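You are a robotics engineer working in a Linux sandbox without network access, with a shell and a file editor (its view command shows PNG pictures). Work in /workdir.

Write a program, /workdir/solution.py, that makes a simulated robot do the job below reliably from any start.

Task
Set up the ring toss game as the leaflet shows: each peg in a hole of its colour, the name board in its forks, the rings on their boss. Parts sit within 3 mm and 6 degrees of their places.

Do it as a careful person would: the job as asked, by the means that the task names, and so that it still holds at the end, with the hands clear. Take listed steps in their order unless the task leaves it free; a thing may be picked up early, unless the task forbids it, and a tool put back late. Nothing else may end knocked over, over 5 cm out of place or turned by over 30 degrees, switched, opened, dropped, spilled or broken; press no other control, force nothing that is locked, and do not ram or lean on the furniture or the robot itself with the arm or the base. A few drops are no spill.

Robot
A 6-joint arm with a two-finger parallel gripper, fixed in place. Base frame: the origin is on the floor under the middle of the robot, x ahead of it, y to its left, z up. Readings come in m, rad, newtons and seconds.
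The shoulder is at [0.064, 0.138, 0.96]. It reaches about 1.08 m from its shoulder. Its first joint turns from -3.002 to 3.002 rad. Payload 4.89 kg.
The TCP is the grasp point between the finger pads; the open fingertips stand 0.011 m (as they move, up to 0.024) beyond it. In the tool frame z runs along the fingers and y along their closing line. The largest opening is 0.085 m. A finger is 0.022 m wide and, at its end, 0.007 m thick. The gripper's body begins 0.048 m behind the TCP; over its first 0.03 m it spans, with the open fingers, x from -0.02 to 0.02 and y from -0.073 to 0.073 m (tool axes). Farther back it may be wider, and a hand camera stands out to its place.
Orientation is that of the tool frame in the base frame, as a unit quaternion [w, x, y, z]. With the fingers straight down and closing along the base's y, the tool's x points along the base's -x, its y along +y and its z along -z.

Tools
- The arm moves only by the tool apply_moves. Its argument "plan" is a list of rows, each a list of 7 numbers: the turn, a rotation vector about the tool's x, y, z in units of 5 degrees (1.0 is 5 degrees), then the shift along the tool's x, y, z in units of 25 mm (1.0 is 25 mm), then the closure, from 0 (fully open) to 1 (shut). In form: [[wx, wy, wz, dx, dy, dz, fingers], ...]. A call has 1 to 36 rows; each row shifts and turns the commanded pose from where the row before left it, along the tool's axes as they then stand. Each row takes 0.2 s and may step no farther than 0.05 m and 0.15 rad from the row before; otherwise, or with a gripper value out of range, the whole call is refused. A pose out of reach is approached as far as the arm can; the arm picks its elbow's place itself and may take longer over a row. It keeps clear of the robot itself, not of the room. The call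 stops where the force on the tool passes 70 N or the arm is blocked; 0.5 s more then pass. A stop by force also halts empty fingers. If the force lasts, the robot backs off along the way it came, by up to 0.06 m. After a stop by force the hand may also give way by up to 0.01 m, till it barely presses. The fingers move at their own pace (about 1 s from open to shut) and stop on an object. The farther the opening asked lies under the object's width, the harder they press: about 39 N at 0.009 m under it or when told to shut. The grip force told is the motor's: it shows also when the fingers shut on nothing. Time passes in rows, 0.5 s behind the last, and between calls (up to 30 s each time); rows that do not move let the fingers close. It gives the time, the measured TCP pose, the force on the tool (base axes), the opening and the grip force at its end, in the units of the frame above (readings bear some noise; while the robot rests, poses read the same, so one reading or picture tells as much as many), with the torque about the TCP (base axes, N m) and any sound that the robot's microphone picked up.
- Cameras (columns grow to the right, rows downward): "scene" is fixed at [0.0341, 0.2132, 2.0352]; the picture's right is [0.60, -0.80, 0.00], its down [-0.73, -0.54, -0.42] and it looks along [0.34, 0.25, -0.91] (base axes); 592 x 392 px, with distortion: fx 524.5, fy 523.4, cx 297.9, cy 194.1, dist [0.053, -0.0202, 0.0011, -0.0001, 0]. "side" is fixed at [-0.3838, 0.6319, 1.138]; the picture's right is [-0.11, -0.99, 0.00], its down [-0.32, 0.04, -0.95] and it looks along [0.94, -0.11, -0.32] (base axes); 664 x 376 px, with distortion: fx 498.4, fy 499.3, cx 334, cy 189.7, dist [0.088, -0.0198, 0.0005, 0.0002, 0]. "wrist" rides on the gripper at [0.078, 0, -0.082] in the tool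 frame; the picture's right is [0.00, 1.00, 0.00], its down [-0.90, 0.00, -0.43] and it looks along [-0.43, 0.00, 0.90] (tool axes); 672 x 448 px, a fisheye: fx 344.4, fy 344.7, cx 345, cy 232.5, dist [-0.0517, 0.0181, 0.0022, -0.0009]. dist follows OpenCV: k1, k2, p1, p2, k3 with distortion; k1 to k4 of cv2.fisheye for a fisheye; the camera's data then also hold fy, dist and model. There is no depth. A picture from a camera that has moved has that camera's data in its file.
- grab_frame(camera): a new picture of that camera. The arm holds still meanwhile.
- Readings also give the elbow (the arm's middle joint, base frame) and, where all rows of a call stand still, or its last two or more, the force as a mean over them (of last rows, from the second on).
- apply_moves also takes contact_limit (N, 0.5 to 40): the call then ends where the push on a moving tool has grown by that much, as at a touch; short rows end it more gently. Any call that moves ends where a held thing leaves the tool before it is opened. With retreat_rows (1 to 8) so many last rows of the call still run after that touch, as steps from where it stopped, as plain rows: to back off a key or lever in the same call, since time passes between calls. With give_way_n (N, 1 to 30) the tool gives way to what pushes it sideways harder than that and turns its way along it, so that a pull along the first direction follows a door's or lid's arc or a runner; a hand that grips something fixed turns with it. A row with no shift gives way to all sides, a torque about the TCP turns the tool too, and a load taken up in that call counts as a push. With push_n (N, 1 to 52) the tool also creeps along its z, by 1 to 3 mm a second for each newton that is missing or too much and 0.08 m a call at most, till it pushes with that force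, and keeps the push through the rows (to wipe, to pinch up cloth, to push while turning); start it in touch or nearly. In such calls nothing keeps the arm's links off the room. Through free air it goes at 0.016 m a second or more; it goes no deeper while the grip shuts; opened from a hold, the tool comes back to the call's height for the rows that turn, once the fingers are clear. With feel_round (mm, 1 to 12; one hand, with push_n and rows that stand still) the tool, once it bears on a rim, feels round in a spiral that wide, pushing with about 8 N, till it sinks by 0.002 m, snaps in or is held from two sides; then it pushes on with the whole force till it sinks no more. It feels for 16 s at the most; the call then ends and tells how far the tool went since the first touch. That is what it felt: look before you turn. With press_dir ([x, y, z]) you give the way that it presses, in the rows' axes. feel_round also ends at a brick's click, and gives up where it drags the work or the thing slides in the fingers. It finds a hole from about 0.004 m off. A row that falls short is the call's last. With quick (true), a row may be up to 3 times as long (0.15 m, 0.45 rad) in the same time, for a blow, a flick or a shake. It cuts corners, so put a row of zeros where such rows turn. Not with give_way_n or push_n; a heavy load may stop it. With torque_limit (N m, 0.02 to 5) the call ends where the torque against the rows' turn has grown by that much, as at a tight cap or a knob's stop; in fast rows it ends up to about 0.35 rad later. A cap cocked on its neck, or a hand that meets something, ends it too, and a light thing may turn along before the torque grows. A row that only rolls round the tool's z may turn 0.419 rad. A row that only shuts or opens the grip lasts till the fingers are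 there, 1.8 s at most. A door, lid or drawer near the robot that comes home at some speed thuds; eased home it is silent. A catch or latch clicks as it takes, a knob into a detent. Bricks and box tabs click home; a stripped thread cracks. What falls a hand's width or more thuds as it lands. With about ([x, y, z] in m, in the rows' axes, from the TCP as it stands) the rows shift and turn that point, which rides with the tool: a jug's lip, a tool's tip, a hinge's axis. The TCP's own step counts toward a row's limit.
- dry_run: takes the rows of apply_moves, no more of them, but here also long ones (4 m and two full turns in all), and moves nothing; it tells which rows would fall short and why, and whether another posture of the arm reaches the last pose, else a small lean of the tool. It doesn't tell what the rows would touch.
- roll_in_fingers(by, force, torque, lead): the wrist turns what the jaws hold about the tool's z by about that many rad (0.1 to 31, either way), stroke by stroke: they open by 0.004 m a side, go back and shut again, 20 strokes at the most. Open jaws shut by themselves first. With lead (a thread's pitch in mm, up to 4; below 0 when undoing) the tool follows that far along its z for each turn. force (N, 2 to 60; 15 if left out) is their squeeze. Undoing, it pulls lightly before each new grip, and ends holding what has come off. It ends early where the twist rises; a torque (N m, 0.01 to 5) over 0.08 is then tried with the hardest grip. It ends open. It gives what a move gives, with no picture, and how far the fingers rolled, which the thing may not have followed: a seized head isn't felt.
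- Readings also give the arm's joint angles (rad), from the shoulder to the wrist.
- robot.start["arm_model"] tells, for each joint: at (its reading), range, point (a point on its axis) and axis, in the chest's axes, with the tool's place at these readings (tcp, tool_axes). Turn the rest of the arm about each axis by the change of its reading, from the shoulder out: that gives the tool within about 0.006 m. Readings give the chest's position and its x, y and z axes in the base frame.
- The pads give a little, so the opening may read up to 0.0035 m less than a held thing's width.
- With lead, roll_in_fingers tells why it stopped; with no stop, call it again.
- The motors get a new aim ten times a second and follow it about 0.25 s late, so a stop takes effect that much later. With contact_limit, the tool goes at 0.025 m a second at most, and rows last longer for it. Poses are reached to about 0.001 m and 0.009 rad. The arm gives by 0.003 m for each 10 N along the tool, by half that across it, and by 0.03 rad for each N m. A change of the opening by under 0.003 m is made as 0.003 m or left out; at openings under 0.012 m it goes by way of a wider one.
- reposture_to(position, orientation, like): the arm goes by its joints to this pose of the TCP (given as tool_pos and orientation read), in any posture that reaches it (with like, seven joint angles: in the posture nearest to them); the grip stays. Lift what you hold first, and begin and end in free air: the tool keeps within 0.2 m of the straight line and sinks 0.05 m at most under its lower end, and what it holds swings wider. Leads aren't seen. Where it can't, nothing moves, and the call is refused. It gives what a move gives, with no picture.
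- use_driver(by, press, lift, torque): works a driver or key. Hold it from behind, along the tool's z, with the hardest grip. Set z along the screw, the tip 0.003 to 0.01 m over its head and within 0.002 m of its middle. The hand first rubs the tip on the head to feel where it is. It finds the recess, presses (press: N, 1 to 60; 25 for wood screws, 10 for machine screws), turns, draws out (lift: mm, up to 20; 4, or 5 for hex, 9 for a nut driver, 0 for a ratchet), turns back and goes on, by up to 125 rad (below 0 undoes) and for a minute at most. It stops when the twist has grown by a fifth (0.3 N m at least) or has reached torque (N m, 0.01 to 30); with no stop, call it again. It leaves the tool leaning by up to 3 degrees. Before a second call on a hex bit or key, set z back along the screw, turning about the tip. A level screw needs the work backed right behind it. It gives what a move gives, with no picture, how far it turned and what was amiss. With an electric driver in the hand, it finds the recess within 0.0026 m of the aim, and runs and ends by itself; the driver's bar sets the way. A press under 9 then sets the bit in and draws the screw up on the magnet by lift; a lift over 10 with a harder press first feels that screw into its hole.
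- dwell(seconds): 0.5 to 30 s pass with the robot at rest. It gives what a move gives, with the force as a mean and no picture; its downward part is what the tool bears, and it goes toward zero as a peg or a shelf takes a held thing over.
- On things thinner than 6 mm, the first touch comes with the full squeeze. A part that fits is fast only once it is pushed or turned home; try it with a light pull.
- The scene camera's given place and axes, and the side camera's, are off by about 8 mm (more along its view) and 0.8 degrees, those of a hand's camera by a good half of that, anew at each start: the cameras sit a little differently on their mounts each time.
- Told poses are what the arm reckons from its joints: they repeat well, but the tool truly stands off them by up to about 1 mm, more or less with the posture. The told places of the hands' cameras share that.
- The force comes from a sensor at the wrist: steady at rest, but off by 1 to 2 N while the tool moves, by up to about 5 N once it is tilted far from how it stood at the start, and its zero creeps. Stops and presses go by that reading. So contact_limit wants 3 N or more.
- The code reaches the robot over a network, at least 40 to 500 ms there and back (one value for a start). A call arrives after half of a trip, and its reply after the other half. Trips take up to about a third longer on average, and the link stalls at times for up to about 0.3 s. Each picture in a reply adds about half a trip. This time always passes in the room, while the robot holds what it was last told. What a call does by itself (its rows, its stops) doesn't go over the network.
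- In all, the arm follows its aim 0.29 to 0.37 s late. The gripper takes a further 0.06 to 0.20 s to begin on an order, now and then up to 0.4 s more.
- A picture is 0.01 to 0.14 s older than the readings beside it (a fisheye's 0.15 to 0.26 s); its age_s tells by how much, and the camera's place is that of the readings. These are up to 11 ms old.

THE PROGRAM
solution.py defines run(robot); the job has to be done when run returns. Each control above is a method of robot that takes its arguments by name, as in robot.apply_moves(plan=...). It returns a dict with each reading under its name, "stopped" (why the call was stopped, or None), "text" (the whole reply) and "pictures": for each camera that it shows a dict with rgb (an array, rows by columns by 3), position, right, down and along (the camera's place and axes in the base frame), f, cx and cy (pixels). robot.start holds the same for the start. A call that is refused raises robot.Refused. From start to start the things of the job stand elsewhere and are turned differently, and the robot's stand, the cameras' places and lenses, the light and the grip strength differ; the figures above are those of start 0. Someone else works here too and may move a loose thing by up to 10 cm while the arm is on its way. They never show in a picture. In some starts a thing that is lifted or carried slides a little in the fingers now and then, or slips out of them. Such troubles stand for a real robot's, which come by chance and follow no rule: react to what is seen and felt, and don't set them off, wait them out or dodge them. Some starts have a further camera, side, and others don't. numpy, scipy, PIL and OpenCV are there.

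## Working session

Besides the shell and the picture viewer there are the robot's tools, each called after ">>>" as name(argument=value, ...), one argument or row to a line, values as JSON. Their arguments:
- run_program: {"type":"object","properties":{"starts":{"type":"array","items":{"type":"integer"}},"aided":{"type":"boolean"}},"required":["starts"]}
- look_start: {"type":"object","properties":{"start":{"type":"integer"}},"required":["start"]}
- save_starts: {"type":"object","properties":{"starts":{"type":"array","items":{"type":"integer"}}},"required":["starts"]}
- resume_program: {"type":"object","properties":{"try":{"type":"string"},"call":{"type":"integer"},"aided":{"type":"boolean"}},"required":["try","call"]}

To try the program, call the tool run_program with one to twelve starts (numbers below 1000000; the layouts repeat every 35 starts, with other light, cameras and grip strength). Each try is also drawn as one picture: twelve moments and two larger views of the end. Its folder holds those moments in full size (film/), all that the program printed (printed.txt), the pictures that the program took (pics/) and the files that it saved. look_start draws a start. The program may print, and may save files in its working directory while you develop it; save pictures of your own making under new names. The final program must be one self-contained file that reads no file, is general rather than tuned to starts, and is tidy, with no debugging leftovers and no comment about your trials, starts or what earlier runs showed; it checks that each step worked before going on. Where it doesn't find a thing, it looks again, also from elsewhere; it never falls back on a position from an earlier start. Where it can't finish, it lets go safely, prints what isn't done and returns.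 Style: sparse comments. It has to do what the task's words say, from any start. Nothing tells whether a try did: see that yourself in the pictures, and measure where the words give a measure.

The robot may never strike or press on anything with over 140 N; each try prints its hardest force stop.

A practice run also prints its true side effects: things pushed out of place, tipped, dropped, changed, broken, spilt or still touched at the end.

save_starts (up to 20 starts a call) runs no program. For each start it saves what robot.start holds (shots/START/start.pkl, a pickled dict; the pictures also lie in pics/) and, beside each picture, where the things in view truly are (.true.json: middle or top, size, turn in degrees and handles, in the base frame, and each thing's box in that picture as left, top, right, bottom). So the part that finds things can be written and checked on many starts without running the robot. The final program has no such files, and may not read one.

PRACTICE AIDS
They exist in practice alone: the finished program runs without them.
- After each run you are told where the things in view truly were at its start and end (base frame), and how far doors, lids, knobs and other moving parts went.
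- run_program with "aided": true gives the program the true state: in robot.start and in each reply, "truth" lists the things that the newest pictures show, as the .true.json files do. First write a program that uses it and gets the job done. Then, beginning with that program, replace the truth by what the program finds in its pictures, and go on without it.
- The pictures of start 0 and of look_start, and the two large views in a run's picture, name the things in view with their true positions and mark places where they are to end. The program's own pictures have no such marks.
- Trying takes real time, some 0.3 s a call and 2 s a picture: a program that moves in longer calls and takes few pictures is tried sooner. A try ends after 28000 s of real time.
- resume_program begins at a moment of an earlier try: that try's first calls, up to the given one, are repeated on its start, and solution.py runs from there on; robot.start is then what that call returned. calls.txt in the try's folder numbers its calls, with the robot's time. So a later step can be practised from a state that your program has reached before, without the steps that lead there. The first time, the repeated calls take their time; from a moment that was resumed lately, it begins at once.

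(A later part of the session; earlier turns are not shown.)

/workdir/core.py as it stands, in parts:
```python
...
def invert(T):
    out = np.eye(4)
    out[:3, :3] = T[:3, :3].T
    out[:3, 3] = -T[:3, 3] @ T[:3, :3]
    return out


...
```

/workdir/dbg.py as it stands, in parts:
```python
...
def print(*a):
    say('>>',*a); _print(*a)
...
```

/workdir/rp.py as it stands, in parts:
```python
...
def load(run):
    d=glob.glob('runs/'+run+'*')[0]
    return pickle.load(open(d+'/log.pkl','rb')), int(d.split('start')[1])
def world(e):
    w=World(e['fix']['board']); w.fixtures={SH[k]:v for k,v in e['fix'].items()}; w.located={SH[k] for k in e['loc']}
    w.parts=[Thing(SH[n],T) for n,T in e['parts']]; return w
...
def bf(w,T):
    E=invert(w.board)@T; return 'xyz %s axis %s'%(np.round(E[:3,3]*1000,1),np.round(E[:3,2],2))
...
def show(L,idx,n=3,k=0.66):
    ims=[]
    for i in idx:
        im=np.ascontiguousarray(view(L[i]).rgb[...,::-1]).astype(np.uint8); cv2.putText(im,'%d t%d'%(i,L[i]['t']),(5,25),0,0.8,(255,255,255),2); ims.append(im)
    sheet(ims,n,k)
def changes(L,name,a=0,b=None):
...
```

```bash
cd /workdir && cat src/d_plan.py dbg.py rp.py
```

```text
# ---------------------------------------------------------------- planning

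class Grasp:
    """A tool pose in the part's frame, the width that it grips, and how much is to be said against it."""

    def __init__(self, pose, width, cost):
        self.pose, self.width, self.cost = pose, width, cost


def side_grasp(height, slant, width, depth=np.inf):
    """Across the part's y, leaning from its axis by slant, the fingers reaching at most depth past the axis."""
    R = turn(x=np.pi) @ turn(y=slant)
    outward = np.sign(slant) * np.array([np.cos(slant), 0, np.sin(slant)])
    corner = 11 * MM * abs(outward[0]) + (finger_reach(width) - PAD_MIDDLE) * outward[2]
    return shift(z=height) @ R @ shift(*-(outward * max(0, corner - depth) + (0, 0, PAD_MIDDLE)))


def ring_grasps():
    for slant, (depth, cost) in itertools.product((0, -0.26, 0.26, -0.5, 0.5), ((9 * MM, 0), (4.8 * MM, 0.3))):
        reach = finger_reach(0.068) - (depth - 5 * MM * abs(np.sin(slant))) / np.cos(slant)
        pose = shift(z=6 * MM) @ turn(x=np.pi) @ turn(y=slant) @ shift(6 * MM * np.sign(slant), 0, -reach)
        yield Grasp(pose, 0.069, cost + abs(slant))


def sign_grasps():
    for roll, slant in itertools.product((0, np.pi), (0, -0.26, 0.26, -0.5, 0.5)):
        yield Grasp(turn(z=roll) @ side_grasp(33 * MM, slant, 8 * MM), 8 * MM, 0)


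def post_grasps(shape):
    """Across a peg or fork at many slants, or from end to end."""
    faces = [(0, 22 * MM), (np.pi / 2, 20 * MM)] if shape is FORK else [(0, 16 * MM)]
    length, girth = shape.length, shape.girth
    depths = [(np.inf, 0), (girth + 4 * MM, 0.2), (girth - 1.5 * MM, 0.4), (girth - 4 * MM, 1)]
    depths += [(-2 * MM, 2)] * (shape is FORK)
    for (roll, width), degrees in itertools.product(faces, range(-150, 151, 15)):
        heights = [(length - 22 * MM, 0), (length - 14 * MM, 0.1)]
        heights += [(length / 2, 0.2), (24 * MM, 1), (length - 7 * MM, 1)] * (abs(degrees) >= 45)
        for (height, a), (depth, b) in itertools.product(heights, depths if abs(degrees) > 15 else depths[:1]):
            yield Grasp(turn(z=roll) @ side_grasp(height, np.radians(degrees), width, depth), width, a + b)
    if length < 0.08:
        across = frame((0, 0, length / 2), np.array([[0, 0, 1], [1, 0, 0], [0, 1, 0]]))
        for (roll, _), side, aside, depth in itertools.product(faces, (0, np.pi), (0, -4, 4), (1.5, 5.5)):
            back = finger_reach(length) - girth + depth * MM
            pose = turn(z=roll) @ across @ turn(z=side) @ shift(aside * MM, 0, -back)
            yield Grasp(pose, length, 1 + 0.05 * abs(aside) + 0.1 * depth)


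@functools.cache
def grasps(shape):
    return list(ring_grasps() if shape is RING else sign_grasps() if shape is SIGN else post_grasps(shape))


def rolls(shape):
    """The turns about its own axis that leave a part looking the same."""
    count = {FORK: 2, SIGN: 1}.get(shape, 24)
    return [turn(z=2 * np.pi * i / count) for i in range(count)]


class Choices:
    """Poses that a part may be counted as having, or may be brought to, each with a cost."""

    def __init__(self, shape, entries):
        entries = [(T @ R, cost, kind) for T, cost, kind in entries for R in rolls(shape)]
        self.shape = shape
        self.poses = np.array([T for T, _, _ in entries]).reshape(-1, 4, 4)
        self.costs = np.array([cost for _, cost, _ in entries])
        self.kinds = [kind for _, _, kind in entries]


class Stance:
    def __init__(self, cost, tool, opening, part, kind):
        self.cost, self.tool, self.opening, self.part, self.kind = cost, tool, opening, part, kind


class Planner:
    def __init__(self, model, world):
        self.model, self.world = model, world
        self.failed = []

    def crowding(self, tool, width, solids, own, margin=0.7 * MM):
        """How tight it is for the hand to come down to this pose and shut, and the best opening for that."""
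        shut = gaps(carry(tool, hand_skin(round(width, 3))), solids)
        if shut.min() < margin:
            return None
        q = self.model.solve(tool)
        if q is None or self.model.solve(lift(tool, 0.09)) is None or gaps(self.model.spheres(q), solids, 0.1).min() < 0.07:
            return None
        options = []
        for opening in {round(min(width + spare * MM, 0.085), 3) for spare in (16, 10, 6)}:
            skin = carry(tool, hand_skin(opening))
            room = np.min([gaps(skin + h * MM * UP, solids + own, 8 * MM) for h in (0, 10, 25, 50, 90)], 0)
            room[:len(shut)] = np.minimum(room[:len(shut)], shut)
            if room.min() > margin:
                options.append((0.7 * ((1 - room / (8 * MM)) ** 2).sum(), opening))
        return min(options, default=None)

    def stance(self, choices, grasp, solids, limit=np.inf, margin=0.7 * MM):
        """The best tool pose for this grasp among the choices, if it costs less than the limit."""
        tools = choices.poses @ grasp.pose
        bounds = choices.costs + np.arccos(np.clip(-tools[:, 2, 2], -1, 1)) ** 2
        homeward = unit(self.model.points[0, :2] - tools[:, :2, 3])
        bounds += 0.15 * (1 - (tools[:, :2, 0] * homeward).sum(1)) * tools[:, 2, 2] ** 4 + 9 * (tools[:, 2, 2] > -0.2)
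        for T in self.failed:
            bounds += 1.0 * (np.abs(tools - T)[:, :3, 3].max(1) < 0.01) * (np.abs(tools - T)[:, :3, :3].max((1, 2)) < 0.2)
        best, limit = None, min(limit, 9)
        for i in np.argsort(bounds):
            if bounds[i] > limit - 0.03:
                break
            found = self.crowding(tools[i], grasp.width, solids, choices.shape.at(choices.poses[i]), margin)
            if found and bounds[i] + found[0] < limit:
                limit = bounds[i] + found[0]
                best = Stance(limit, tools[i], found[1], choices.poses[i], choices.kinds[i])
        return best

    def unblocked(self, part, T, room):
        others = [s for other in self.world.parts if other is not part and not self.world.placed(other)
                  for s in other.shape.at(other.pose)]
        return gaps(carry(T, part.shape.skin), others).min(initial=1) > room

    def homes(self, part):
        """The part's vacant places and, for a new grip, the rack's free holes."""
        shape, world = part.shape, self.world
        places = world.vacancies(shape)[:1 if shape is RING else None]
        entries = [(T, 0, "place") for T in places if self.unblocked(part, T, 2 * MM)]
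        if shape.length and RACK in world.located:
            holes = [world.fixtures[RACK] @ hole for hole in RACK_HOLES]
            entries += [(T @ turn(z=a), 1.2, "rack") for T in holes for a in np.arange(4 if shape is FORK else 1) * np.pi / 4
                        if self.unblocked(part, T, 0.02) and distance(T, part.pose) > 0.01]
        return Choices(shape, entries)

    def rests(self, part):
        """Open spots where the part can be laid down and taken up again the right way."""
        shape, world, entries = part.shape, self.world, []
        solids = world.solids(part)
        regrasp = side_grasp(shape.length - 14 * MM, np.pi / 3, 2 * shape.girth, shape.girth - 1.5 * MM)
        for base in (b for b in (BOARD, TRAY, RACK) if b in world.fixtures):
            slab = base.solids[0]
            for x, y in itertools.product(*[np.linspace(0.055 - h, h - 0.055, int(h / 0.045) + 1) for h in slab.half[:2]]):
                spot = world.fixtures[base] @ shift(x, y, 2 * slab.half[2])
                standing = [s for s in solids if s.centre[2, 3] > spot[2, 3] or s.colour == shape.colour]
                if gaps(carry(spot, [(0, 0, 5 * MM)]), standing, 0.1).min(initial=1) < 0.05:
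                    continue
                cost = 2 * distance(spot, part.pose)
                if not shape.length:
                    entries.append((spot, cost, "rest"))
                for yaw, roll in itertools.product(np.arange(8 if shape.length else 0) * np.pi / 4,
                                                   (0, np.pi / 2)[:1 + (shape is FORK)]):
                    T = spot @ turn(z=yaw) @ shift(-shape.length / 2, 0, shape.girth) @ turn(y=np.pi / 2)
                    later = self.crowding(T @ regrasp, 2 * shape.girth, solids, [])
                    entries.append((T @ turn(z=roll), cost + (later[0] if later else 3), "rest"))
        return Choices(shape, entries)

    def pick(self, part):
        """The best grasp from which the part can go to its place, or else somewhere handier."""
        solids, start = self.world.solids(part), Choices(part.shape, [(part.pose, 0, "pick")])
        for targets in (self.homes, self.rests):
            targets, best, limit = targets(part), None, np.inf

            def least(grasp):
                return [(c.costs + np.arccos(np.clip(-(c.poses @ grasp.pose)[:, 2, 2], -1, 1)) ** 2).min(initial=9)
                        for c in (start, targets)]

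            for grasp in sorted(grasps(part.shape), key=lambda g: g.cost + sum(least(g))):
                take = self.stance(start, grasp, solids, limit - grasp.cost - least(grasp)[1])
                put = take and self.stance(targets, grasp, solids, limit - grasp.cost - take.cost)
                if put:
                    best, limit = (grasp, take), grasp.cost + take.cost + put.cost
            if best:
                return best
        raise Trouble(f"no room to grip a {part.shape.name}")

    def put(self, part, grasp):
        solids = self.world.solids(part)
        for targets, margin in itertools.product((self.homes, self.rests), (0.7 * MM, -2 * MM)):
            if found := self.stance(targets(part), grasp, solids, margin=margin):
                return found
        raise Trouble(f"nowhere to put a {part.shape.name}")

    def free(self, tool, skin, solids, floor):
        points = carry(tool, skin)
        return points[:, 2].min() > floor and gaps(points, solids, 0.025).min() > 0.02

    def arch(self, path, skin, floor):
        """The path raised into the lowest arch that clears everything, or None."""
        solids, heights = self.world.solids(), []
        for T in path:
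            z = max(T[2, 3], floor + MM - (carry(T, skin)[:, 2].min() - T[2, 3]))
            while not self.free(at_height(T, z), skin, solids, floor):
                z += 0.01
            heights.append(z)
        heights = np.r_[heights[0], maximum_filter1d(heights, 5)[1:-1], heights[-1]]
        for i, j in itertools.combinations(range(len(path)), 2):
            heights[i:j + 1] = np.maximum(heights[i:j + 1], np.linspace(heights[i], heights[j], j + 1 - i))
        path = [at_height(T, z) for T, z in zip(path, heights)]
        return path if all(self.model.solve(T, slack=0.15) is not None for T in path[1:]) else None

    def viewpoints(self, spot, count, here, reach=0.2):
        """Tool poses from which the wrist camera sees the spot from well different sides."""
        solids, skin, options = self.world.solids(), hand_skin(0.085), []
        screens = [s for s in solids if s.gap(spot[None])[0] > 2 * MM]
        probes = spot + 0.015 * np.array([(0, 0, 0), (1, 0, 0), (-1, 0, 0), (0, 1, 0), (0, -1, 0)])
        for azimuth, slant in itertools.product(np.arange(12) * np.pi / 6, (0.15, 0.45, 0.7, 0.9)):
            ray = np.array([np.sin(slant) * np.cos(azimuth), np.sin(slant) * np.sin(azimuth), np.cos(slant)])
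            for extra in np.arange(0, 0.2, 0.02):
                eye = spot + (reach + extra) * ray
                tool = hand_down(eye, azimuth) @ turn(y=0.245 - slant) @ shift(*-LENS)
                if self.free(tool, skin, solids, self.world.table + HEADROOM + 5 * MM):
                    q = self.model.solve(tool)
                    if q is not None and gaps(self.model.spheres(q), solids, 0.1).min() > 0.08:
                        hidden = np.min([s.entry(probes, unit(eye - probes)) for s in screens], 0) < reach
                        options.append((tool, ray, 1.5 * hidden.mean() + 4 * extra + 0.5 * abs(slant - 0.4)))
                    break
        chosen = []
        while options and len(chosen) < count:
            def cost(option):
                apart = min([np.arccos(min(1, option[1] @ other[1])) for other in chosen], default=0)
                return option[2] - 2.5 * min(apart, 0.75) + 0.05 * np.linalg.norm(rotvec(invert(here) @ option[0]))

            chosen.append(options.pop(int(np.argmin([cost(option) for option in options]))))
        chosen.sort(key=lambda option: self.model.solve(option[0])[5])
        return [tool for tool, _, _ in chosen]




import pickle, time
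class DEBUG:
    log=[]; lines=[]
    @staticmethod
    def start(job):
        DEBUG.job=job; DEBUG.t0=time.time(); r=job.robot; grab=r.grab_frame
        def g(**k):
            o=grab(**k); p=dict(o['pictures'][k['camera']]); p['rgb']=cv2.imencode('.png',np.ascontiguousarray(p['rgb']))[1]
            w=job.world
            DEBUG.log.append(dict(pic=p,tool=job.arm.pose,width=job.arm.width,truth=o.get('truth'),mount=job.mount,t=job.arm.reading['time_s'],
              held=job.held and (job.held.shape.name,job.grasp.pose), fix=w and {k.name:v for k,v in w.fixtures.items()},loc=w and [k.name for k in w.located],parts=w and [(q.shape.name,q.pose) for q in w.parts]))
            return o
        class R:
            start=r.start; apply_moves=r.apply_moves; grab_frame=staticmethod(g); Refused=r.Refused
        job.robot=R
    @staticmethod
    def end():
        pickle.dump(DEBUG.log,open('log.pkl','wb'))
        print('real %.0fs cpu %.0fs pics %d'%(time.time()-DEBUG.t0,time.process_time(),len(DEBUG.log)))
_print=print
def say(*a):
    f=lambda x:('%.1f'%x if abs(x)>=3 else '%.2f'%x) if isinstance(x,(float,np.floating)) else '['+' '.join(map(f,x))+']' if isinstance(x,(np.ndarray,list)) else str(x)
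    with open('trace.txt','a') as o: o.write('%d #%d '%(DEBUG.job.arm.reading['time_s'],len(DEBUG.log))+' '.join(map(f,a))+'\n')
def print(*a):
    say('>>',*a); _print(*a)
_run=run
def run(robot):
    try: _run(robot)
    except Exception:
        DEBUG.end(); raise
import pickle,glob,sys
from core import *
import core, tr
core.say=lambda *a:None
SH={s.name:s for s in STEPS+[BOARD,RACK,TRAY,LEAFLET]}
def load(run):
    d=glob.glob('runs/'+run+'*')[0]
    return pickle.load(open(d+'/log.pkl','rb')), int(d.split('start')[1])
def world(e):
    w=World(e['fix']['board']); w.fixtures={SH[k]:v for k,v in e['fix'].items()}; w.located={SH[k] for k in e['loc']}
    w.parts=[Thing(SH[n],T) for n,T in e['parts']]; return w
def view(e):
    p=dict(e['pic']); p['rgb']=cv2.imdecode(p['rgb'],1)
    return View(p,e['mount'],[s.at(e['tool']) for s in finger_solids(e['width'])])
def planner(e,s):
    return Planner(Kinematics(tr.start(s%35)),world(e))
def bf(w,T):
    E=invert(w.board)@T; return 'xyz %s axis %s'%(np.round(E[:3,3]*1000,1),np.round(E[:3,2],2))
def sheet(ims,n=3,k=1.0,out='v/a.png'):
    ims=[cv2.resize(np.clip(i,0,255).astype(np.uint8),None,fx=k,fy=k,interpolation=cv2.INTER_AREA) for i in ims]
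    while len(ims)%n: ims.append(ims[0]*0)
    cv2.imwrite(out,np.vstack([np.hstack(ims[i:i+n]) for i in range(0,len(ims),n)]))
def show(L,idx,n=3,k=0.66):
    ims=[]
    for i in idx:
        im=np.ascontiguousarray(view(L[i]).rgb[...,::-1]).astype(np.uint8); cv2.putText(im,'%d t%d'%(i,L[i]['t']),(5,25),0,0.8,(255,255,255),2); ims.append(im)
    sheet(ims,n,k)
def changes(L,name,a=0,b=None):
    last=set()
    for i,e in list(enumerate(L))[a:b]:
        if not e['fix']: continue
        B=invert(e['fix']['board']); t={(tuple(np.rint(carry(B,x['centre'])*1000).astype(int).tolist()),x['tilt']) for x in e['truth'] or [] if name in x['name']}
        new=[x for x in t if not any(np.abs(np.subtract(x[0],y[0])).max()<3 and abs(x[1]-y[1])<3 for y in last)]
        if new: print(i,int(e['t']),name,new)
        last=t
```

>>> run_program(
  starts=[4,13,20,2,3,8,10,14],
  aided=true,
)

```text
start 4: the program ran to its end; ended at 930 s after 401 calls; force stops 0; side effects: none; picture: runs/014_start4/film.png
truly, at the start (base frame, m): ring toss board middle [0.265, 0.549, 0.754], turned -45.0 degrees; yellow peg middle [0.148, 0.75, 0.768], turned -45.0 degrees; blue peg middle [0.184, 0.785, 0.775], turned -45.0 degrees; red peg middle [0.18, 0.705, 0.746], turned 66.0 degrees; red peg middle [0.128, 0.675, 0.752], turned -134.0 degrees; yellow peg middle [0.113, 0.785, 0.768], turned -45.0 degrees; blue peg middle [0.148, 0.82, 0.775], turned -45.0 degrees; blue peg middle [0.113, 0.856, 0.775], turned -45.0 degrees; red peg middle [0.013, 0.852, 0.728], turned 46.0 degrees; yellow peg middle [0.078, 0.82, 0.768], turned -45.0 degrees; green fork post middle [0.509, 0.41, 0.766], turned -45.0 degrees; green fork post middle [0.58, 0.34, 0.766],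 turned -45.0 degrees; name board middle [0.597, 0.428, 0.758], turned -45.0 degrees; orange ring middle [0.434, 0.382, 0.734], turned -45.0 degrees; orange ring middle [0.493, 0.323, 0.734], turned -45.0 degrees; orange ring middle [0.551, 0.265, 0.734], turned -45.0 degrees
truly, at the end (base frame, m): ring toss board middle [0.265, 0.549, 0.754], turned -45.0 degrees; yellow peg middle [0.232, 0.567, 0.77], turned -65.0 degrees; blue peg middle [0.286, 0.514, 0.777], turned -75.0 degrees; red peg middle [0.18, 0.619, 0.762], turned 60.0 degrees; red peg middle [0.182, 0.516, 0.762], turned -139.0 degrees; yellow peg middle [0.235, 0.463, 0.77], turned -60.0 degrees; blue peg middle [0.129, 0.568, 0.777], turned -50.0 degrees; blue peg middle [0.283, 0.618, 0.777], turned -75.0 degrees; red peg middle [0.337, 0.565, 0.762], turned -67.0 degrees; yellow peg middle [0.23, 0.671, 0.77], turned -77.0 degrees; green fork post middle [0.374, 0.597, 0.767], turned -45.0 degrees; green fork post middle [0.261, 0.71, 0.767], turned -45.0 degrees; name board middle [0.318, 0.653, 0.798], turned -45.0 degrees; orange ring middle [0.293, 0.409, 0.75], turned -54.0 degrees; orange ring middle [0.292, 0.41, 0.762], turned 23.0 degrees; orange ring middle [0.29, 0.41, 0.774], turned 2.0 degrees
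The game is set up.
real 1206s cpu 56s pics 121

start 13: the program ran to its end; ended at 1002 s after 412 calls; force stops 0; side effects: none; picture: runs/014_start13/film.png
truly, at the start (base frame, m): ring toss board middle [0.423, 0.641, 0.754], turned -46.0 degrees; yellow peg middle [0.29, 0.82, 0.768], turned -45.0 degrees; blue peg middle [0.325, 0.856, 0.775], turned -45.0 degrees; red peg middle [0.255, 0.785, 0.76], turned -45.0 degrees; red peg middle [0.268, 0.968, 0.752], turned 153.0 degrees; yellow peg middle [0.255, 0.856, 0.768], turned -45.0 degrees; blue peg middle [0.29, 0.891, 0.775], turned -45.0 degrees; blue peg middle [0.255, 0.926, 0.775], turned -45.0 degrees; red peg middle [0.349, 0.935, 0.728], turned 134.0 degrees; yellow peg middle [0.219, 0.891, 0.768], turned -45.0 degrees; green fork post middle [0.626, 0.524, 0.765], turned -159.0 degrees; green fork post middle [0.721, 0.41, 0.766], turned -45.0 degrees; name board middle [0.739, 0.499, 0.758], turned -45.0 degrees; orange ring middle [0.576, 0.453, 0.734], turned -45.0 degrees; orange ring middle [0.634, 0.394, 0.734], turned -45.0 degrees; orange ring middle [0.693, 0.335, 0.734], turned -45.0 degrees
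truly, at the end (base frame, m): ring toss board middle [0.423, 0.641, 0.754], turned -46.0 degrees; yellow peg middle [0.391, 0.556, 0.77], turned -76.0 degrees; blue peg middle [0.443, 0.606, 0.777], turned -66.0 degrees; red peg middle [0.495, 0.655, 0.762], turned -65.0 degrees; red peg middle [0.339, 0.61, 0.762], turned 136.0 degrees; yellow peg middle [0.392, 0.659, 0.77], turned -78.0 degrees; blue peg middle [0.288, 0.664, 0.777], turned -61.0 degrees; blue peg middle [0.443, 0.709, 0.777], turned -63.0 degrees; red peg middle [0.34, 0.714, 0.762], turned 89.0 degrees; yellow peg middle [0.392, 0.764, 0.77], turned -55.0 degrees; green fork post middle [0.425, 0.801, 0.767], turned -46.0 degrees; green fork post middle [0.535, 0.685, 0.767], turned -46.0 degrees; name board middle [0.48, 0.744, 0.798], turned -46.0 degrees; orange ring middle [0.445, 0.502, 0.762], turned 1.0 degrees; orange ring middle [0.446, 0.5, 0.75], turned -65.0 degrees; orange ring middle [0.446, 0.501, 0.774], turned -2.0 degrees
Trying again: the fingers missed a ring.
The game is set up.
real 1320s cpu 72s pics 126

start 20: the program ran to its end; ended at 990 s after 407 calls; force stops 0; side effects: none; picture: runs/014_start20/film.png
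truly, at the start (base frame, m): ring toss board middle [0.328, 0.534, 0.754], turned -48.0 degrees; yellow peg middle [0.185, 0.719, 0.768], turned -47.0 degrees; blue peg middle [0.222, 0.753, 0.775], turned -47.0 degrees; red peg middle [0.198, 0.652, 0.743], turned -129.0 degrees; red peg middle [0.114, 0.619, 0.728], turned -46.0 degrees; yellow peg middle [0.151, 0.755, 0.768], turned -47.0 degrees; blue peg middle [0.187, 0.79, 0.775], turned -47.0 degrees; blue peg middle [0.153, 0.826, 0.775], turned -47.0 degrees; red peg middle [0.267, 0.717, 0.742], turned 39.0 degrees; yellow peg middle [0.117, 0.792, 0.768], turned -47.0 degrees; green fork post middle [0.543, 0.442, 0.739], turned 25.0 degrees; green fork post middle [0.615, 0.304, 0.766], turned -45.0 degrees; name board middle [0.633, 0.393, 0.758], turned -45.0 degrees; orange ring middle [0.47, 0.346, 0.734], turned -45.0 degrees; orange ring middle [0.528, 0.288, 0.734], turned -45.0 degrees; orange ring middle [0.587, 0.229, 0.734], turned -45.0 degrees
truly, at the end (base frame, m): ring toss board middle [0.328, 0.534, 0.754], turned -48.0 degrees; yellow peg middle [0.294, 0.45, 0.77], turned -84.0 degrees; blue peg middle [0.347, 0.498, 0.777], turned -87.0 degrees; red peg middle [0.243, 0.505, 0.762], turned -29.0 degrees; red peg middle [0.4, 0.546, 0.762], turned -108.0 degrees; yellow peg middle [0.297, 0.553, 0.77], turned -67.0 degrees; blue peg middle [0.193, 0.56, 0.777], turned -69.0 degrees; blue peg middle [0.35, 0.602, 0.777], turned -73.0 degrees; red peg middle [0.246, 0.608, 0.762], turned 11.0 degrees; yellow peg middle [0.3, 0.657, 0.77], turned -70.0 degrees; green fork post middle [0.333, 0.694, 0.767], turned -48.0 degrees; green fork post middle [0.441, 0.576, 0.767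], turned -48.0 degrees; name board middle [0.388, 0.635, 0.798], turned -48.0 degrees; orange ring middle [0.349, 0.393, 0.75], turned 28.0 degrees; orange ring middle [0.349, 0.393, 0.762], turned 19.0 degrees; orange ring middle [0.348, 0.392, 0.774], turned 4.0 degrees
The game is set up.
real 1283s cpu 61s pics 125

start 2: the program ran to its end; ended at 1156 s after 430 calls; force stops 0; side effects: none; picture: runs/014_start2/film.png
truly, at the start (base frame, m): ring toss board middle [0.374, 0.518, 0.754], turned -38.0 degrees; yellow peg middle [0.254, 0.714, 0.768], turned -45.0 degrees; blue peg middle [0.29, 0.75, 0.775], turned -45.0 degrees; red peg middle [0.219, 0.679, 0.76], turned -45.0 degrees; red peg middle [0.173, 0.868, 0.728], turned 35.0 degrees; yellow peg middle [0.219, 0.75, 0.768], turned -45.0 degrees; blue peg middle [0.254, 0.785, 0.775], turned -45.0 degrees; blue peg middle [0.219, 0.82, 0.775], turned -45.0 degrees; red peg middle [0.262, 0.867, 0.728], turned 138.0 degrees; yellow peg middle [0.184, 0.785, 0.768], turned -45.0 degrees; green fork post middle [0.597, 0.405, 0.765], turned 92.0 degrees; green fork post middle [0.686, 0.304, 0.766], turned -45.0 degrees; name board middle [0.703, 0.393, 0.758], turned -45.0 degrees; orange ring middle [0.54, 0.347, 0.734], turned -45.0 degrees; orange ring middle [0.599, 0.288, 0.734], turned -45.0 degrees; orange ring middle [0.658, 0.229, 0.734], turned -45.0 degrees
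truly, at the end (base frame, m): ring toss board middle [0.374, 0.518, 0.754], turned -38.0 degrees; yellow peg middle [0.325, 0.635, 0.77], turned -63.0 degrees; blue peg middle [0.399, 0.485, 0.777], turned -78.0 degrees; red peg middle [0.281, 0.578, 0.762], turned -60.0 degrees; red peg middle [0.444, 0.542, 0.762], turned -33.0 degrees; yellow peg middle [0.355, 0.429, 0.77], turned -78.0 degrees; blue peg middle [0.237, 0.521, 0.777], turned -64.0 degrees; blue peg middle [0.384, 0.588, 0.777], turned -61.0 degrees; red peg middle [0.296, 0.475, 0.762], turned 68.0 degrees; yellow peg middle [0.341, 0.532, 0.77], turned -65.0 degrees; green fork post middle [0.478, 0.579, 0.767], turned 142.0 degrees; green fork post middle [0.352, 0.677, 0.767], turned -38.0 degrees; name board middle [0.415, 0.628, 0.798], turned -38.0 degrees; orange ring middle [0.419, 0.383, 0.75], turned -20.0 degrees; orange ring middle [0.418, 0.383, 0.762], turned -18.0 degrees; orange ring middle [0.418, 0.383, 0.774], turned -38.0 degrees
The game is set up.
real 1492s cpu 69s pics 130

start 3: the program ran to its end; ended at 1438 s after 543 calls; force stops 0; side effects: none; picture: runs/014_start3/film.png
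truly, at the start (base frame, m): ring toss board middle [0.287, 0.583, 0.754], turned -48.0 degrees; yellow peg middle [0.184, 0.785, 0.768], turned -45.0 degrees; blue peg middle [0.219, 0.82, 0.775], turned -45.0 degrees; red peg middle [0.063, 0.743, 0.728], turned 131.0 degrees; red peg middle [0.082, 0.915, 0.728], turned -128.0 degrees; yellow peg middle [0.148, 0.82, 0.768], turned -45.0 degrees; blue peg middle [0.184, 0.856, 0.775], turned -45.0 degrees; blue peg middle [0.148, 0.891, 0.775], turned -45.0 degrees; red peg middle [0.113, 0.785, 0.76], turned 173.0 degrees; yellow peg middle [0.113, 0.856, 0.768], turned -45.0 degrees; green fork post middle [0.492, 0.484, 0.765], turned 48.0 degrees; green fork post middle [0.615, 0.375, 0.766], turned -45.0 degrees; name board middle [0.633, 0.463, 0.758], turned -45.0 degrees; orange ring middle [0.469, 0.417, 0.734], turned -45.0 degrees; orange ring middle [0.528, 0.359, 0.734], turned -45.0 degrees; orange ring middle [0.587, 0.3, 0.734], turned -45.0 degrees
truly, at the end (base frame, m): ring toss board middle [0.287, 0.583, 0.754], turned -48.0 degrees; yellow peg middle [0.256, 0.602, 0.77], turned -64.0 degrees; blue peg middle [0.152, 0.61, 0.777], turned -43.0 degrees; red peg middle [0.205, 0.657, 0.762], turned 162.0 degrees; red peg middle [0.36, 0.596, 0.762], turned -78.0 degrees; yellow peg middle [0.253, 0.498, 0.77], turned -65.0 degrees; blue peg middle [0.307, 0.547, 0.777], turned -62.0 degrees; blue peg middle [0.309, 0.651, 0.777], turned -74.0 degrees; red peg middle [0.203, 0.554, 0.762], turned 155.0 degrees; yellow peg middle [0.258, 0.706, 0.77], turned -71.0 degrees; green fork post middle [0.291, 0.743, 0.767], turned 133.0 degrees; green fork post middle [0.4, 0.625, 0.767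], turned -47.0 degrees; name board middle [0.346, 0.684, 0.798], turned -47.0 degrees; orange ring middle [0.308, 0.443, 0.75], turned 20.0 degrees; orange ring middle [0.307, 0.443, 0.762], turned 22.0 degrees; orange ring middle [0.305, 0.444, 0.774], turned 0.0 degrees
Trying again: a red peg won't go in.
The game is set up.
real 1881s cpu 71s pics 165

start 8: the program ran to its end; ended at 956 s after 398 calls; force stops 0; side effects: none; picture: runs/014_start8/film.png
truly, at the start (base frame, m): ring toss board middle [0.387, 0.517, 0.754], turned -47.0 degrees; yellow peg middle [0.255, 0.714, 0.768], turned -45.0 degrees; blue peg middle [0.29, 0.75, 0.775], turned -45.0 degrees; red peg middle [0.307, 0.839, 0.728], turned 133.0 degrees; red peg middle [0.302, 0.706, 0.752], turned 176.0 degrees; yellow peg middle [0.219, 0.75, 0.768], turned -45.0 degrees; blue peg middle [0.255, 0.785, 0.775], turned -45.0 degrees; blue peg middle [0.219, 0.82, 0.775], turned -45.0 degrees; red peg middle [0.148, 0.75, 0.76], turned -45.0 degrees; yellow peg middle [0.184, 0.785, 0.768], turned -45.0 degrees; green fork post middle [0.587, 0.396, 0.765], turned -41.0 degrees; green fork post middle [0.686, 0.304, 0.766], turned -45.0 degrees; name board middle [0.704, 0.392, 0.758], turned -45.0 degrees; orange ring middle [0.54, 0.346, 0.734], turned -45.0 degrees; orange ring middle [0.599, 0.288, 0.734], turned -45.0 degrees; orange ring middle [0.658, 0.229, 0.734], turned -45.0 degrees
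truly, at the end (base frame, m): ring toss board middle [0.387, 0.517, 0.754], turned -47.0 degrees; yellow peg middle [0.354, 0.432, 0.77], turned -81.0 degrees; blue peg middle [0.409, 0.584, 0.777], turned -75.0 degrees; red peg middle [0.304, 0.487, 0.762], turned -168.0 degrees; red peg middle [0.46, 0.53, 0.762], turned 160.0 degrees; yellow peg middle [0.356, 0.535, 0.77], turned -81.0 degrees; blue peg middle [0.252, 0.542, 0.777], turned -60.0 degrees; blue peg middle [0.406, 0.481, 0.777], turned -70.0 degrees; red peg middle [0.305, 0.591, 0.762], turned -61.0 degrees; yellow peg middle [0.358, 0.64, 0.77], turned -68.0 degrees; green fork post middle [0.5, 0.559, 0.767], turned -48.0 degrees; green fork post middle [0.391, 0.678, 0.767], turned -48.0 degrees; name board middle [0.446, 0.618, 0.798], turned -48.0 degrees; orange ring middle [0.408, 0.377, 0.75], turned 23.0 degrees; orange ring middle [0.408, 0.377, 0.762], turned 31.0 degrees; orange ring middle [0.407, 0.375, 0.774], turned 13.0 degrees
The game is set up.
real 1260s cpu 61s pics 121

start 10: the program ran to its end; ended at 860 s after 373 calls; force stops 0; side effects: none; picture: runs/014_start10/film.png
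truly, at the start (base frame, m): ring toss board middle [0.339, 0.539, 0.754], turned -49.0 degrees; yellow peg middle [0.219, 0.75, 0.768], turned -45.0 degrees; blue peg middle [0.254, 0.785, 0.775], turned -45.0 degrees; red peg middle [0.28, 0.728, 0.74], turned -132.0 degrees; red peg middle [0.188, 0.908, 0.752], turned -59.0 degrees; yellow peg middle [0.184, 0.785, 0.768], turned -45.0 degrees; blue peg middle [0.219, 0.82, 0.775], turned -45.0 degrees; blue peg middle [0.184, 0.856, 0.775], turned -45.0 degrees; red peg middle [0.21, 0.659, 0.742], turned -142.0 degrees; yellow peg middle [0.148, 0.82, 0.768], turned -45.0 degrees; green fork post middle [0.563, 0.439, 0.765], turned -29.0 degrees; green fork post middle [0.65, 0.34, 0.766], turned -45.0 degrees; name board middle [0.668, 0.428, 0.758], turned -45.0 degrees; orange ring middle [0.505, 0.382, 0.734], turned -45.0 degrees; orange ring middle [0.564, 0.323, 0.734], turned -45.0 degrees; orange ring middle [0.622, 0.265, 0.734], turned -45.0 degrees
truly, at the end (base frame, m): ring toss board middle [0.339, 0.539, 0.754], turned -49.0 degrees; yellow peg middle [0.313, 0.663, 0.77], turned -72.0 degrees; blue peg middle [0.357, 0.503, 0.777], turned -77.0 degrees; red peg middle [0.412, 0.549, 0.762], turned 10.0 degrees; red peg middle [0.259, 0.615, 0.762], turned -65.0 degrees; yellow peg middle [0.308, 0.559, 0.77], turned -62.0 degrees; blue peg middle [0.204, 0.568, 0.777], turned -66.0 degrees; blue peg middle [0.363, 0.606, 0.777], turned -69.0 degrees; red peg middle [0.254, 0.512, 0.762], turned -42.0 degrees; yellow peg middle [0.303, 0.455, 0.77], turned -66.0 degrees; green fork post middle [0.453, 0.579, 0.767], turned -49.0 degrees; green fork post middle [0.348, 0.7, 0.767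], turned -49.0 degrees; name board middle [0.4, 0.64, 0.798], turned -49.0 degrees; orange ring middle [0.357, 0.398, 0.75], turned 23.0 degrees; orange ring middle [0.358, 0.398, 0.762], turned 24.0 degrees; orange ring middle [0.356, 0.397, 0.774], turned -3.0 degrees
The game is set up.
real 1145s cpu 59s pics 116

start 14: the program ran to its end; ended at 880 s after 394 calls; force stops 0; side effects: none; picture: runs/014_start14/film.png
truly, at the start (base frame, m): ring toss board middle [0.431, 0.643, 0.754], turned -45.0 degrees; yellow peg middle [0.29, 0.82, 0.768], turned -45.0 degrees; blue peg middle [0.325, 0.856, 0.775], turned -45.0 degrees; red peg middle [0.134, 0.851, 0.752], turned 178.0 degrees; red peg middle [0.339, 0.812, 0.752], turned -151.0 degrees; yellow peg middle [0.255, 0.856, 0.768], turned -45.0 degrees; blue peg middle [0.29, 0.891, 0.775], turned -45.0 degrees; blue peg middle [0.255, 0.926, 0.775], turned -45.0 degrees; red peg middle [0.148, 0.914, 0.728], turned 44.0 degrees; yellow peg middle [0.219, 0.891, 0.768], turned -45.0 degrees; green fork post middle [0.626, 0.51, 0.765], turned -83.0 degrees; green fork post middle [0.721, 0.41, 0.766], turned -45.0 degrees; name board middle [0.739, 0.499, 0.758], turned -45.0 degrees; orange ring middle [0.576, 0.453, 0.734], turned -45.0 degrees; orange ring middle [0.634, 0.394, 0.734], turned -45.0 degrees; orange ring middle [0.693, 0.335, 0.734], turned -45.0 degrees
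truly, at the end (base frame, m): ring toss board middle [0.431, 0.643, 0.754], turned -45.0 degrees; yellow peg middle [0.402, 0.557, 0.77], turned -77.0 degrees; blue peg middle [0.451, 0.712, 0.777], turned -78.0 degrees; red peg middle [0.503, 0.659, 0.762], turned 147.0 degrees; red peg middle [0.349, 0.61, 0.762], turned -160.0 degrees; yellow peg middle [0.399, 0.661, 0.77], turned -78.0 degrees; blue peg middle [0.452, 0.608, 0.777], turned -75.0 degrees; blue peg middle [0.296, 0.664, 0.777], turned -55.0 degrees; red peg middle [0.346, 0.714, 0.762], turned -121.0 degrees; yellow peg middle [0.398, 0.765, 0.77], turned -64.0 degrees; green fork post middle [0.542, 0.69, 0.767], turned -45.0 degrees; green fork post middle [0.43, 0.804, 0.767], turned -45.0 degrees; name board middle [0.486, 0.747, 0.798], turned -45.0 degrees; orange ring middle [0.458, 0.503, 0.75], turned -53.0 degrees; orange ring middle [0.458, 0.503, 0.762], turned 24.0 degrees; orange ring middle [0.458, 0.503, 0.774], turned 4.0 degrees
The game is set up.
real 1167s cpu 63s pics 121
```

```bash
cd /workdir && cat runs/014_start3/trace.txt | cut -c1-170
```

```text
39 #7 calibration 6 0.37 [-4.2 -1.16 1.65] [286.7 583.0 720.6]
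101 #15 survey [2 1 3 3 3 3] [rack tray leaflet]
127 #17 take fork 22.0 38.0 0.00 0.00 0 0.00
147 #19 put place 0.21 0.07
159 #20   touch place 0.10
179 #22 take fork 20.0 36.0 0.00 0.00 0 0.00
201 #24 put place 0.09 0.01
213 #25   touch place -0.30
248 #30 take name board 8.0 24.0 0.00 0.00 0 0.17
272 #32 put place 0.11 0.09
284 #33   touch place -0.29
317 #38 take blue peg 16.0 32.0 0.00 0.00 0 0.02
336 #40 put place 0.24 0.00
347 #41   touch place -0.50
362 #43 take blue peg 16.0 32.0 0.00 0.00 0 0.00
381 #45 put place 0.16 0.00
393 #46   touch place -0.60
408 #48 take blue peg 16.0 32.0 0.00 0.00 0 0.00
424 #50 put place 0.07 0.00
436 #51   touch place -0.50
473 #56 take yellow peg 16.0 32.0 0.00 0.00 0 0.00
493 #58 put place 0.24 0.00
503 #59   touch place -0.50
522 #61 take yellow peg 16.0 32.0 0.00 0.00 0 0.00
538 #63 put place 0.00 0.00
550 #64   touch place -0.50
566 #66 take yellow peg 16.0 32.0 0.00 0.00 0 0.00
582 #68 put place 0.31 0.01
593 #69   touch place -0.40
629 #74 take red peg 16.0 32.0 0.00 0.00 0 0.00
649 #76 put place 0.16 0.00
660 #77   touch place -0.50
696 #81 take red peg 16.0 32.0 90.0 45.0 0.40 1.13
725 #83 put place 45.0 0.65
745 #84   touch place 63.0
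748 #85 put place 45.0 0.65
758 #86   touch place 63.0
761 #87 put place 45.0 0.65
772 #88   touch place 63.0
775 #89 put place 45.0 0.65
786 #90   touch place 62.8
789 #91 put place 45.0 0.65
800 #92   touch place 63.0
803 #93 put place 45.0 0.65
814 #94   touch place 62.9
817 #95 put place 45.0 0.65
828 #96   touch place 62.6
830 #97 put place 45.0 0.65
841 #98   touch place 63.0
844 #99 >> Trying again: a red peg won't go in.
897 #103 search [2 1 3 3 2 3]
920 #107 search [2 1 3 3 2 3]
943 #111 search [2 1 3 3 2 3]
966 #115 search [2 1 3 3 2 3]
994 #119 search [2 1 3 3 3 3]
1031 #123 take red peg 16.0 32.0 90.0 45.0 0.40 1.11
1050 #125 put place 45.3 0.71
1062 #126   touch place -1.51
1097 #130 take red peg 16.0 32.0 90.0 15.0 0.40 0.58
1125 #132 put rest 15.2 1.21
1139 #133   touch rest 0.30
1167 #137 take red peg 16.0 32.0 90.0 30.0 0.40 0.83
1188 #139 put place 60.1 1.11
1201 #140   in hand [1.29 0.00 -0.76] 0.00
1209 #140   touch place 0.11
1260 #145 take ring 69.0 85.0 0.00 0.00 0.30 0.50
1284 #147 put place 0.12 0.31
1296 #148   touch place -0.00
1313 #150 take ring 69.0 85.0 0.00 0.00 0.30 0.49
1334 #152 put place 0.01 0.43
1345 #153   touch place -0.10
1361 #155 take ring 69.0 85.0 0.00 0.00 0.30 0.47
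1379 #157 put place 0.08 0.55
1391 #158   touch place -0.00
1437 #165 >> The game is set up.
1437 #165 >> real 1881s cpu 71s pics 165
```

```bash
cd /workdir && tail -22 runs/014_start13/trace.txt | cut -c1-170; for s in 4 20 2 8 10 14 13; do echo == $s; grep -E "in hand|felt|stopped|search|>>" runs/014_start$s/trace.txt | cut -c1-150; done
```

```text
632 #79 take red peg 16.0 32.0 0.00 30.0 0.10 0.32
648 #81 put place 30.1 0.29
659 #82   touch place 0.30
676 #86 take red peg 16.0 32.0 90.0 30.0 0.40 0.76
704 #88 put rest 29.8 1.52
716 #89   touch rest 0.10
736 #93 take red peg 16.0 32.0 90.0 45.0 0.40 1.11
752 #95 put place 45.0 0.67
768 #96   touch place -0.84
799 #101 take ring 69.0 85.0 0.00 0.00 0.30 0.50
819 #102 >> Trying again: the fingers missed a ring.
843 #106 take ring 69.0 85.0 0.00 0.00 0.30 0.54
865 #108 put place 0.08 0.47
875 #109   touch place 0.10
891 #111 take ring 69.0 85.0 0.00 0.00 0.30 0.09
908 #113 put place 0.15 0.50
918 #114   touch place 4.0
933 #116 take ring 69.0 85.0 0.00 0.00 0.30 0.47
951 #118 put place 0.08 0.42
961 #119   touch place 0.20
1001 #126 >> The game is set up.
1001 #126 >> real 1320s cpu 72s pics 126
== 4
697 #91   in hand [1.44 0.00 -0.41] 0.00
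930 #121 >> The game is set up.
930 #121 >> real 1206s cpu 56s pics 121
== 20
787 #100   in hand [2.59 0.00 -1.51] 0.00
989 #125 >> The game is set up.
989 #125 >> real 1283s cpu 61s pics 125
== 2
935 #105   in hand [1.29 0.00 -0.76] 0.00
1155 #130 >> The game is set up.
1155 #130 >> real 1492s cpu 69s pics 130
== 8
956 #121 >> The game is set up.
956 #121 >> real 1260s cpu 61s pics 121
== 10
859 #116 >> The game is set up.
859 #116 >> real 1145s cpu 59s pics 116
== 14
879 #121 >> The game is set up.
879 #121 >> real 1167s cpu 63s pics 121
== 13
819 #102 >> Trying again: the fingers missed a ring.
1001 #126 >> The game is set up.
1001 #126 >> real 1320s cpu 72s pics 126
```

```bash
cd /workdir && export OMP_NUM_THREADS=1 && cat > t31.py <<'E'
from rp import *
L,s=load('014_start3')
changes(L,'red peg',76,126)
for i in range(79,88):
    e=L[i]; w=world(e)
    print(i,int(e['t']),'w %.1f'%(e['width']*1000),bf(w,e['tool']), e['held'] and bf(w,e['tool']@invert(e['held'][1])))
show(L,[79,80,81,82,83,84,85,98,99],3,0.8)
E
python t31.py
```

```text
76 654 red peg [((-35, -82, 97), 0), ((-383, 74, 7), 90), ((-269, -56, 7), 90)]
77 676 red peg [((-35, -82, 41), 0)]
82 725 red peg [((-270, -58, 122), 90)]
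83 737 red peg [((-35, -80, 148), 0)]
84 745 red peg [((-35, -80, 105), 1)]
85 751 red peg [((-35, -80, 148), 1)]
86 758 red peg [((-35, -80, 105), 0)]
87 765 red peg [((-36, -81, 148), 1)]
88 772 red peg [((-33, -81, 105), 1)]
89 779 red peg [((-36, -81, 148), 1)]
90 786 red peg [((-38, -80, 105), 1)]
91 792 red peg [((-35, -80, 148), 1)]
92 800 red peg [((-35, -79, 105), 1)]
93 806 red peg [((-35, -80, 148), 1)]
94 814 red peg [((-35, -83, 105), 1)]
95 820 red peg [((-35, -81, 148), 2)]
96 828 red peg [((-33, -78, 105), 1)]
97 834 red peg [((-35, -80, 148), 1)]
98 841 red peg [((-38, -82, 105), 1)]
99 882 red peg [((-293, 33, 29), 90)]
124 1050 red peg [((-293, 32, 54), 90)]
125 1056 red peg [((-110, -10, 98), 0)]
79 687 w 32.3 xyz [-270.   -63.   132.6] axis [-0.06  0.19 -0.98] None
80 696 w 32.3 xyz [-267.5  -64.6  132.4] axis [ 0.2  -0.05 -0.98] None
81 710 w 32.3 xyz [-270.2  -71.2  140.9] axis [ 0.01  0.71 -0.71] None
82 725 w 15.5 xyz [-270.6  -71.6  141.8] axis [ 0.02  0.71 -0.71] xyz [-269.7  -25.5  123.8] axis [-0.02 -1.   -0.  ]
83 737 w 15.5 xyz [-30.5 -99.3 162.2] axis [-0.18  0.68 -0.71] xyz [-35. -82. 116.] axis [-0.  0.  1.]
84 745 w 15.5 xyz [-29.8 -99.2 119.1] axis [-0.18  0.68 -0.71] xyz [-34.4 -81.9  72.9] axis [-0.  0.  1.]
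85 751 w 15.5 xyz [-30.3 -99.4 161.6] axis [-0.19  0.69 -0.7 ] xyz [-35.3 -81.9 115.5] axis [ 0.01 -0.    1.  ]
86 758 w 15.5 xyz [-30.6 -99.5 119.1] axis [-0.18  0.69 -0.7 ] xyz [-35.1 -81.9  73. ] axis [-0. -0.  1.]
87 765 w 15.5 xyz [-30.5 -99.2 161.7] axis [-0.19  0.68 -0.71] xyz [-35.4 -82.  115.5] axis [0. 0. 1.]
```

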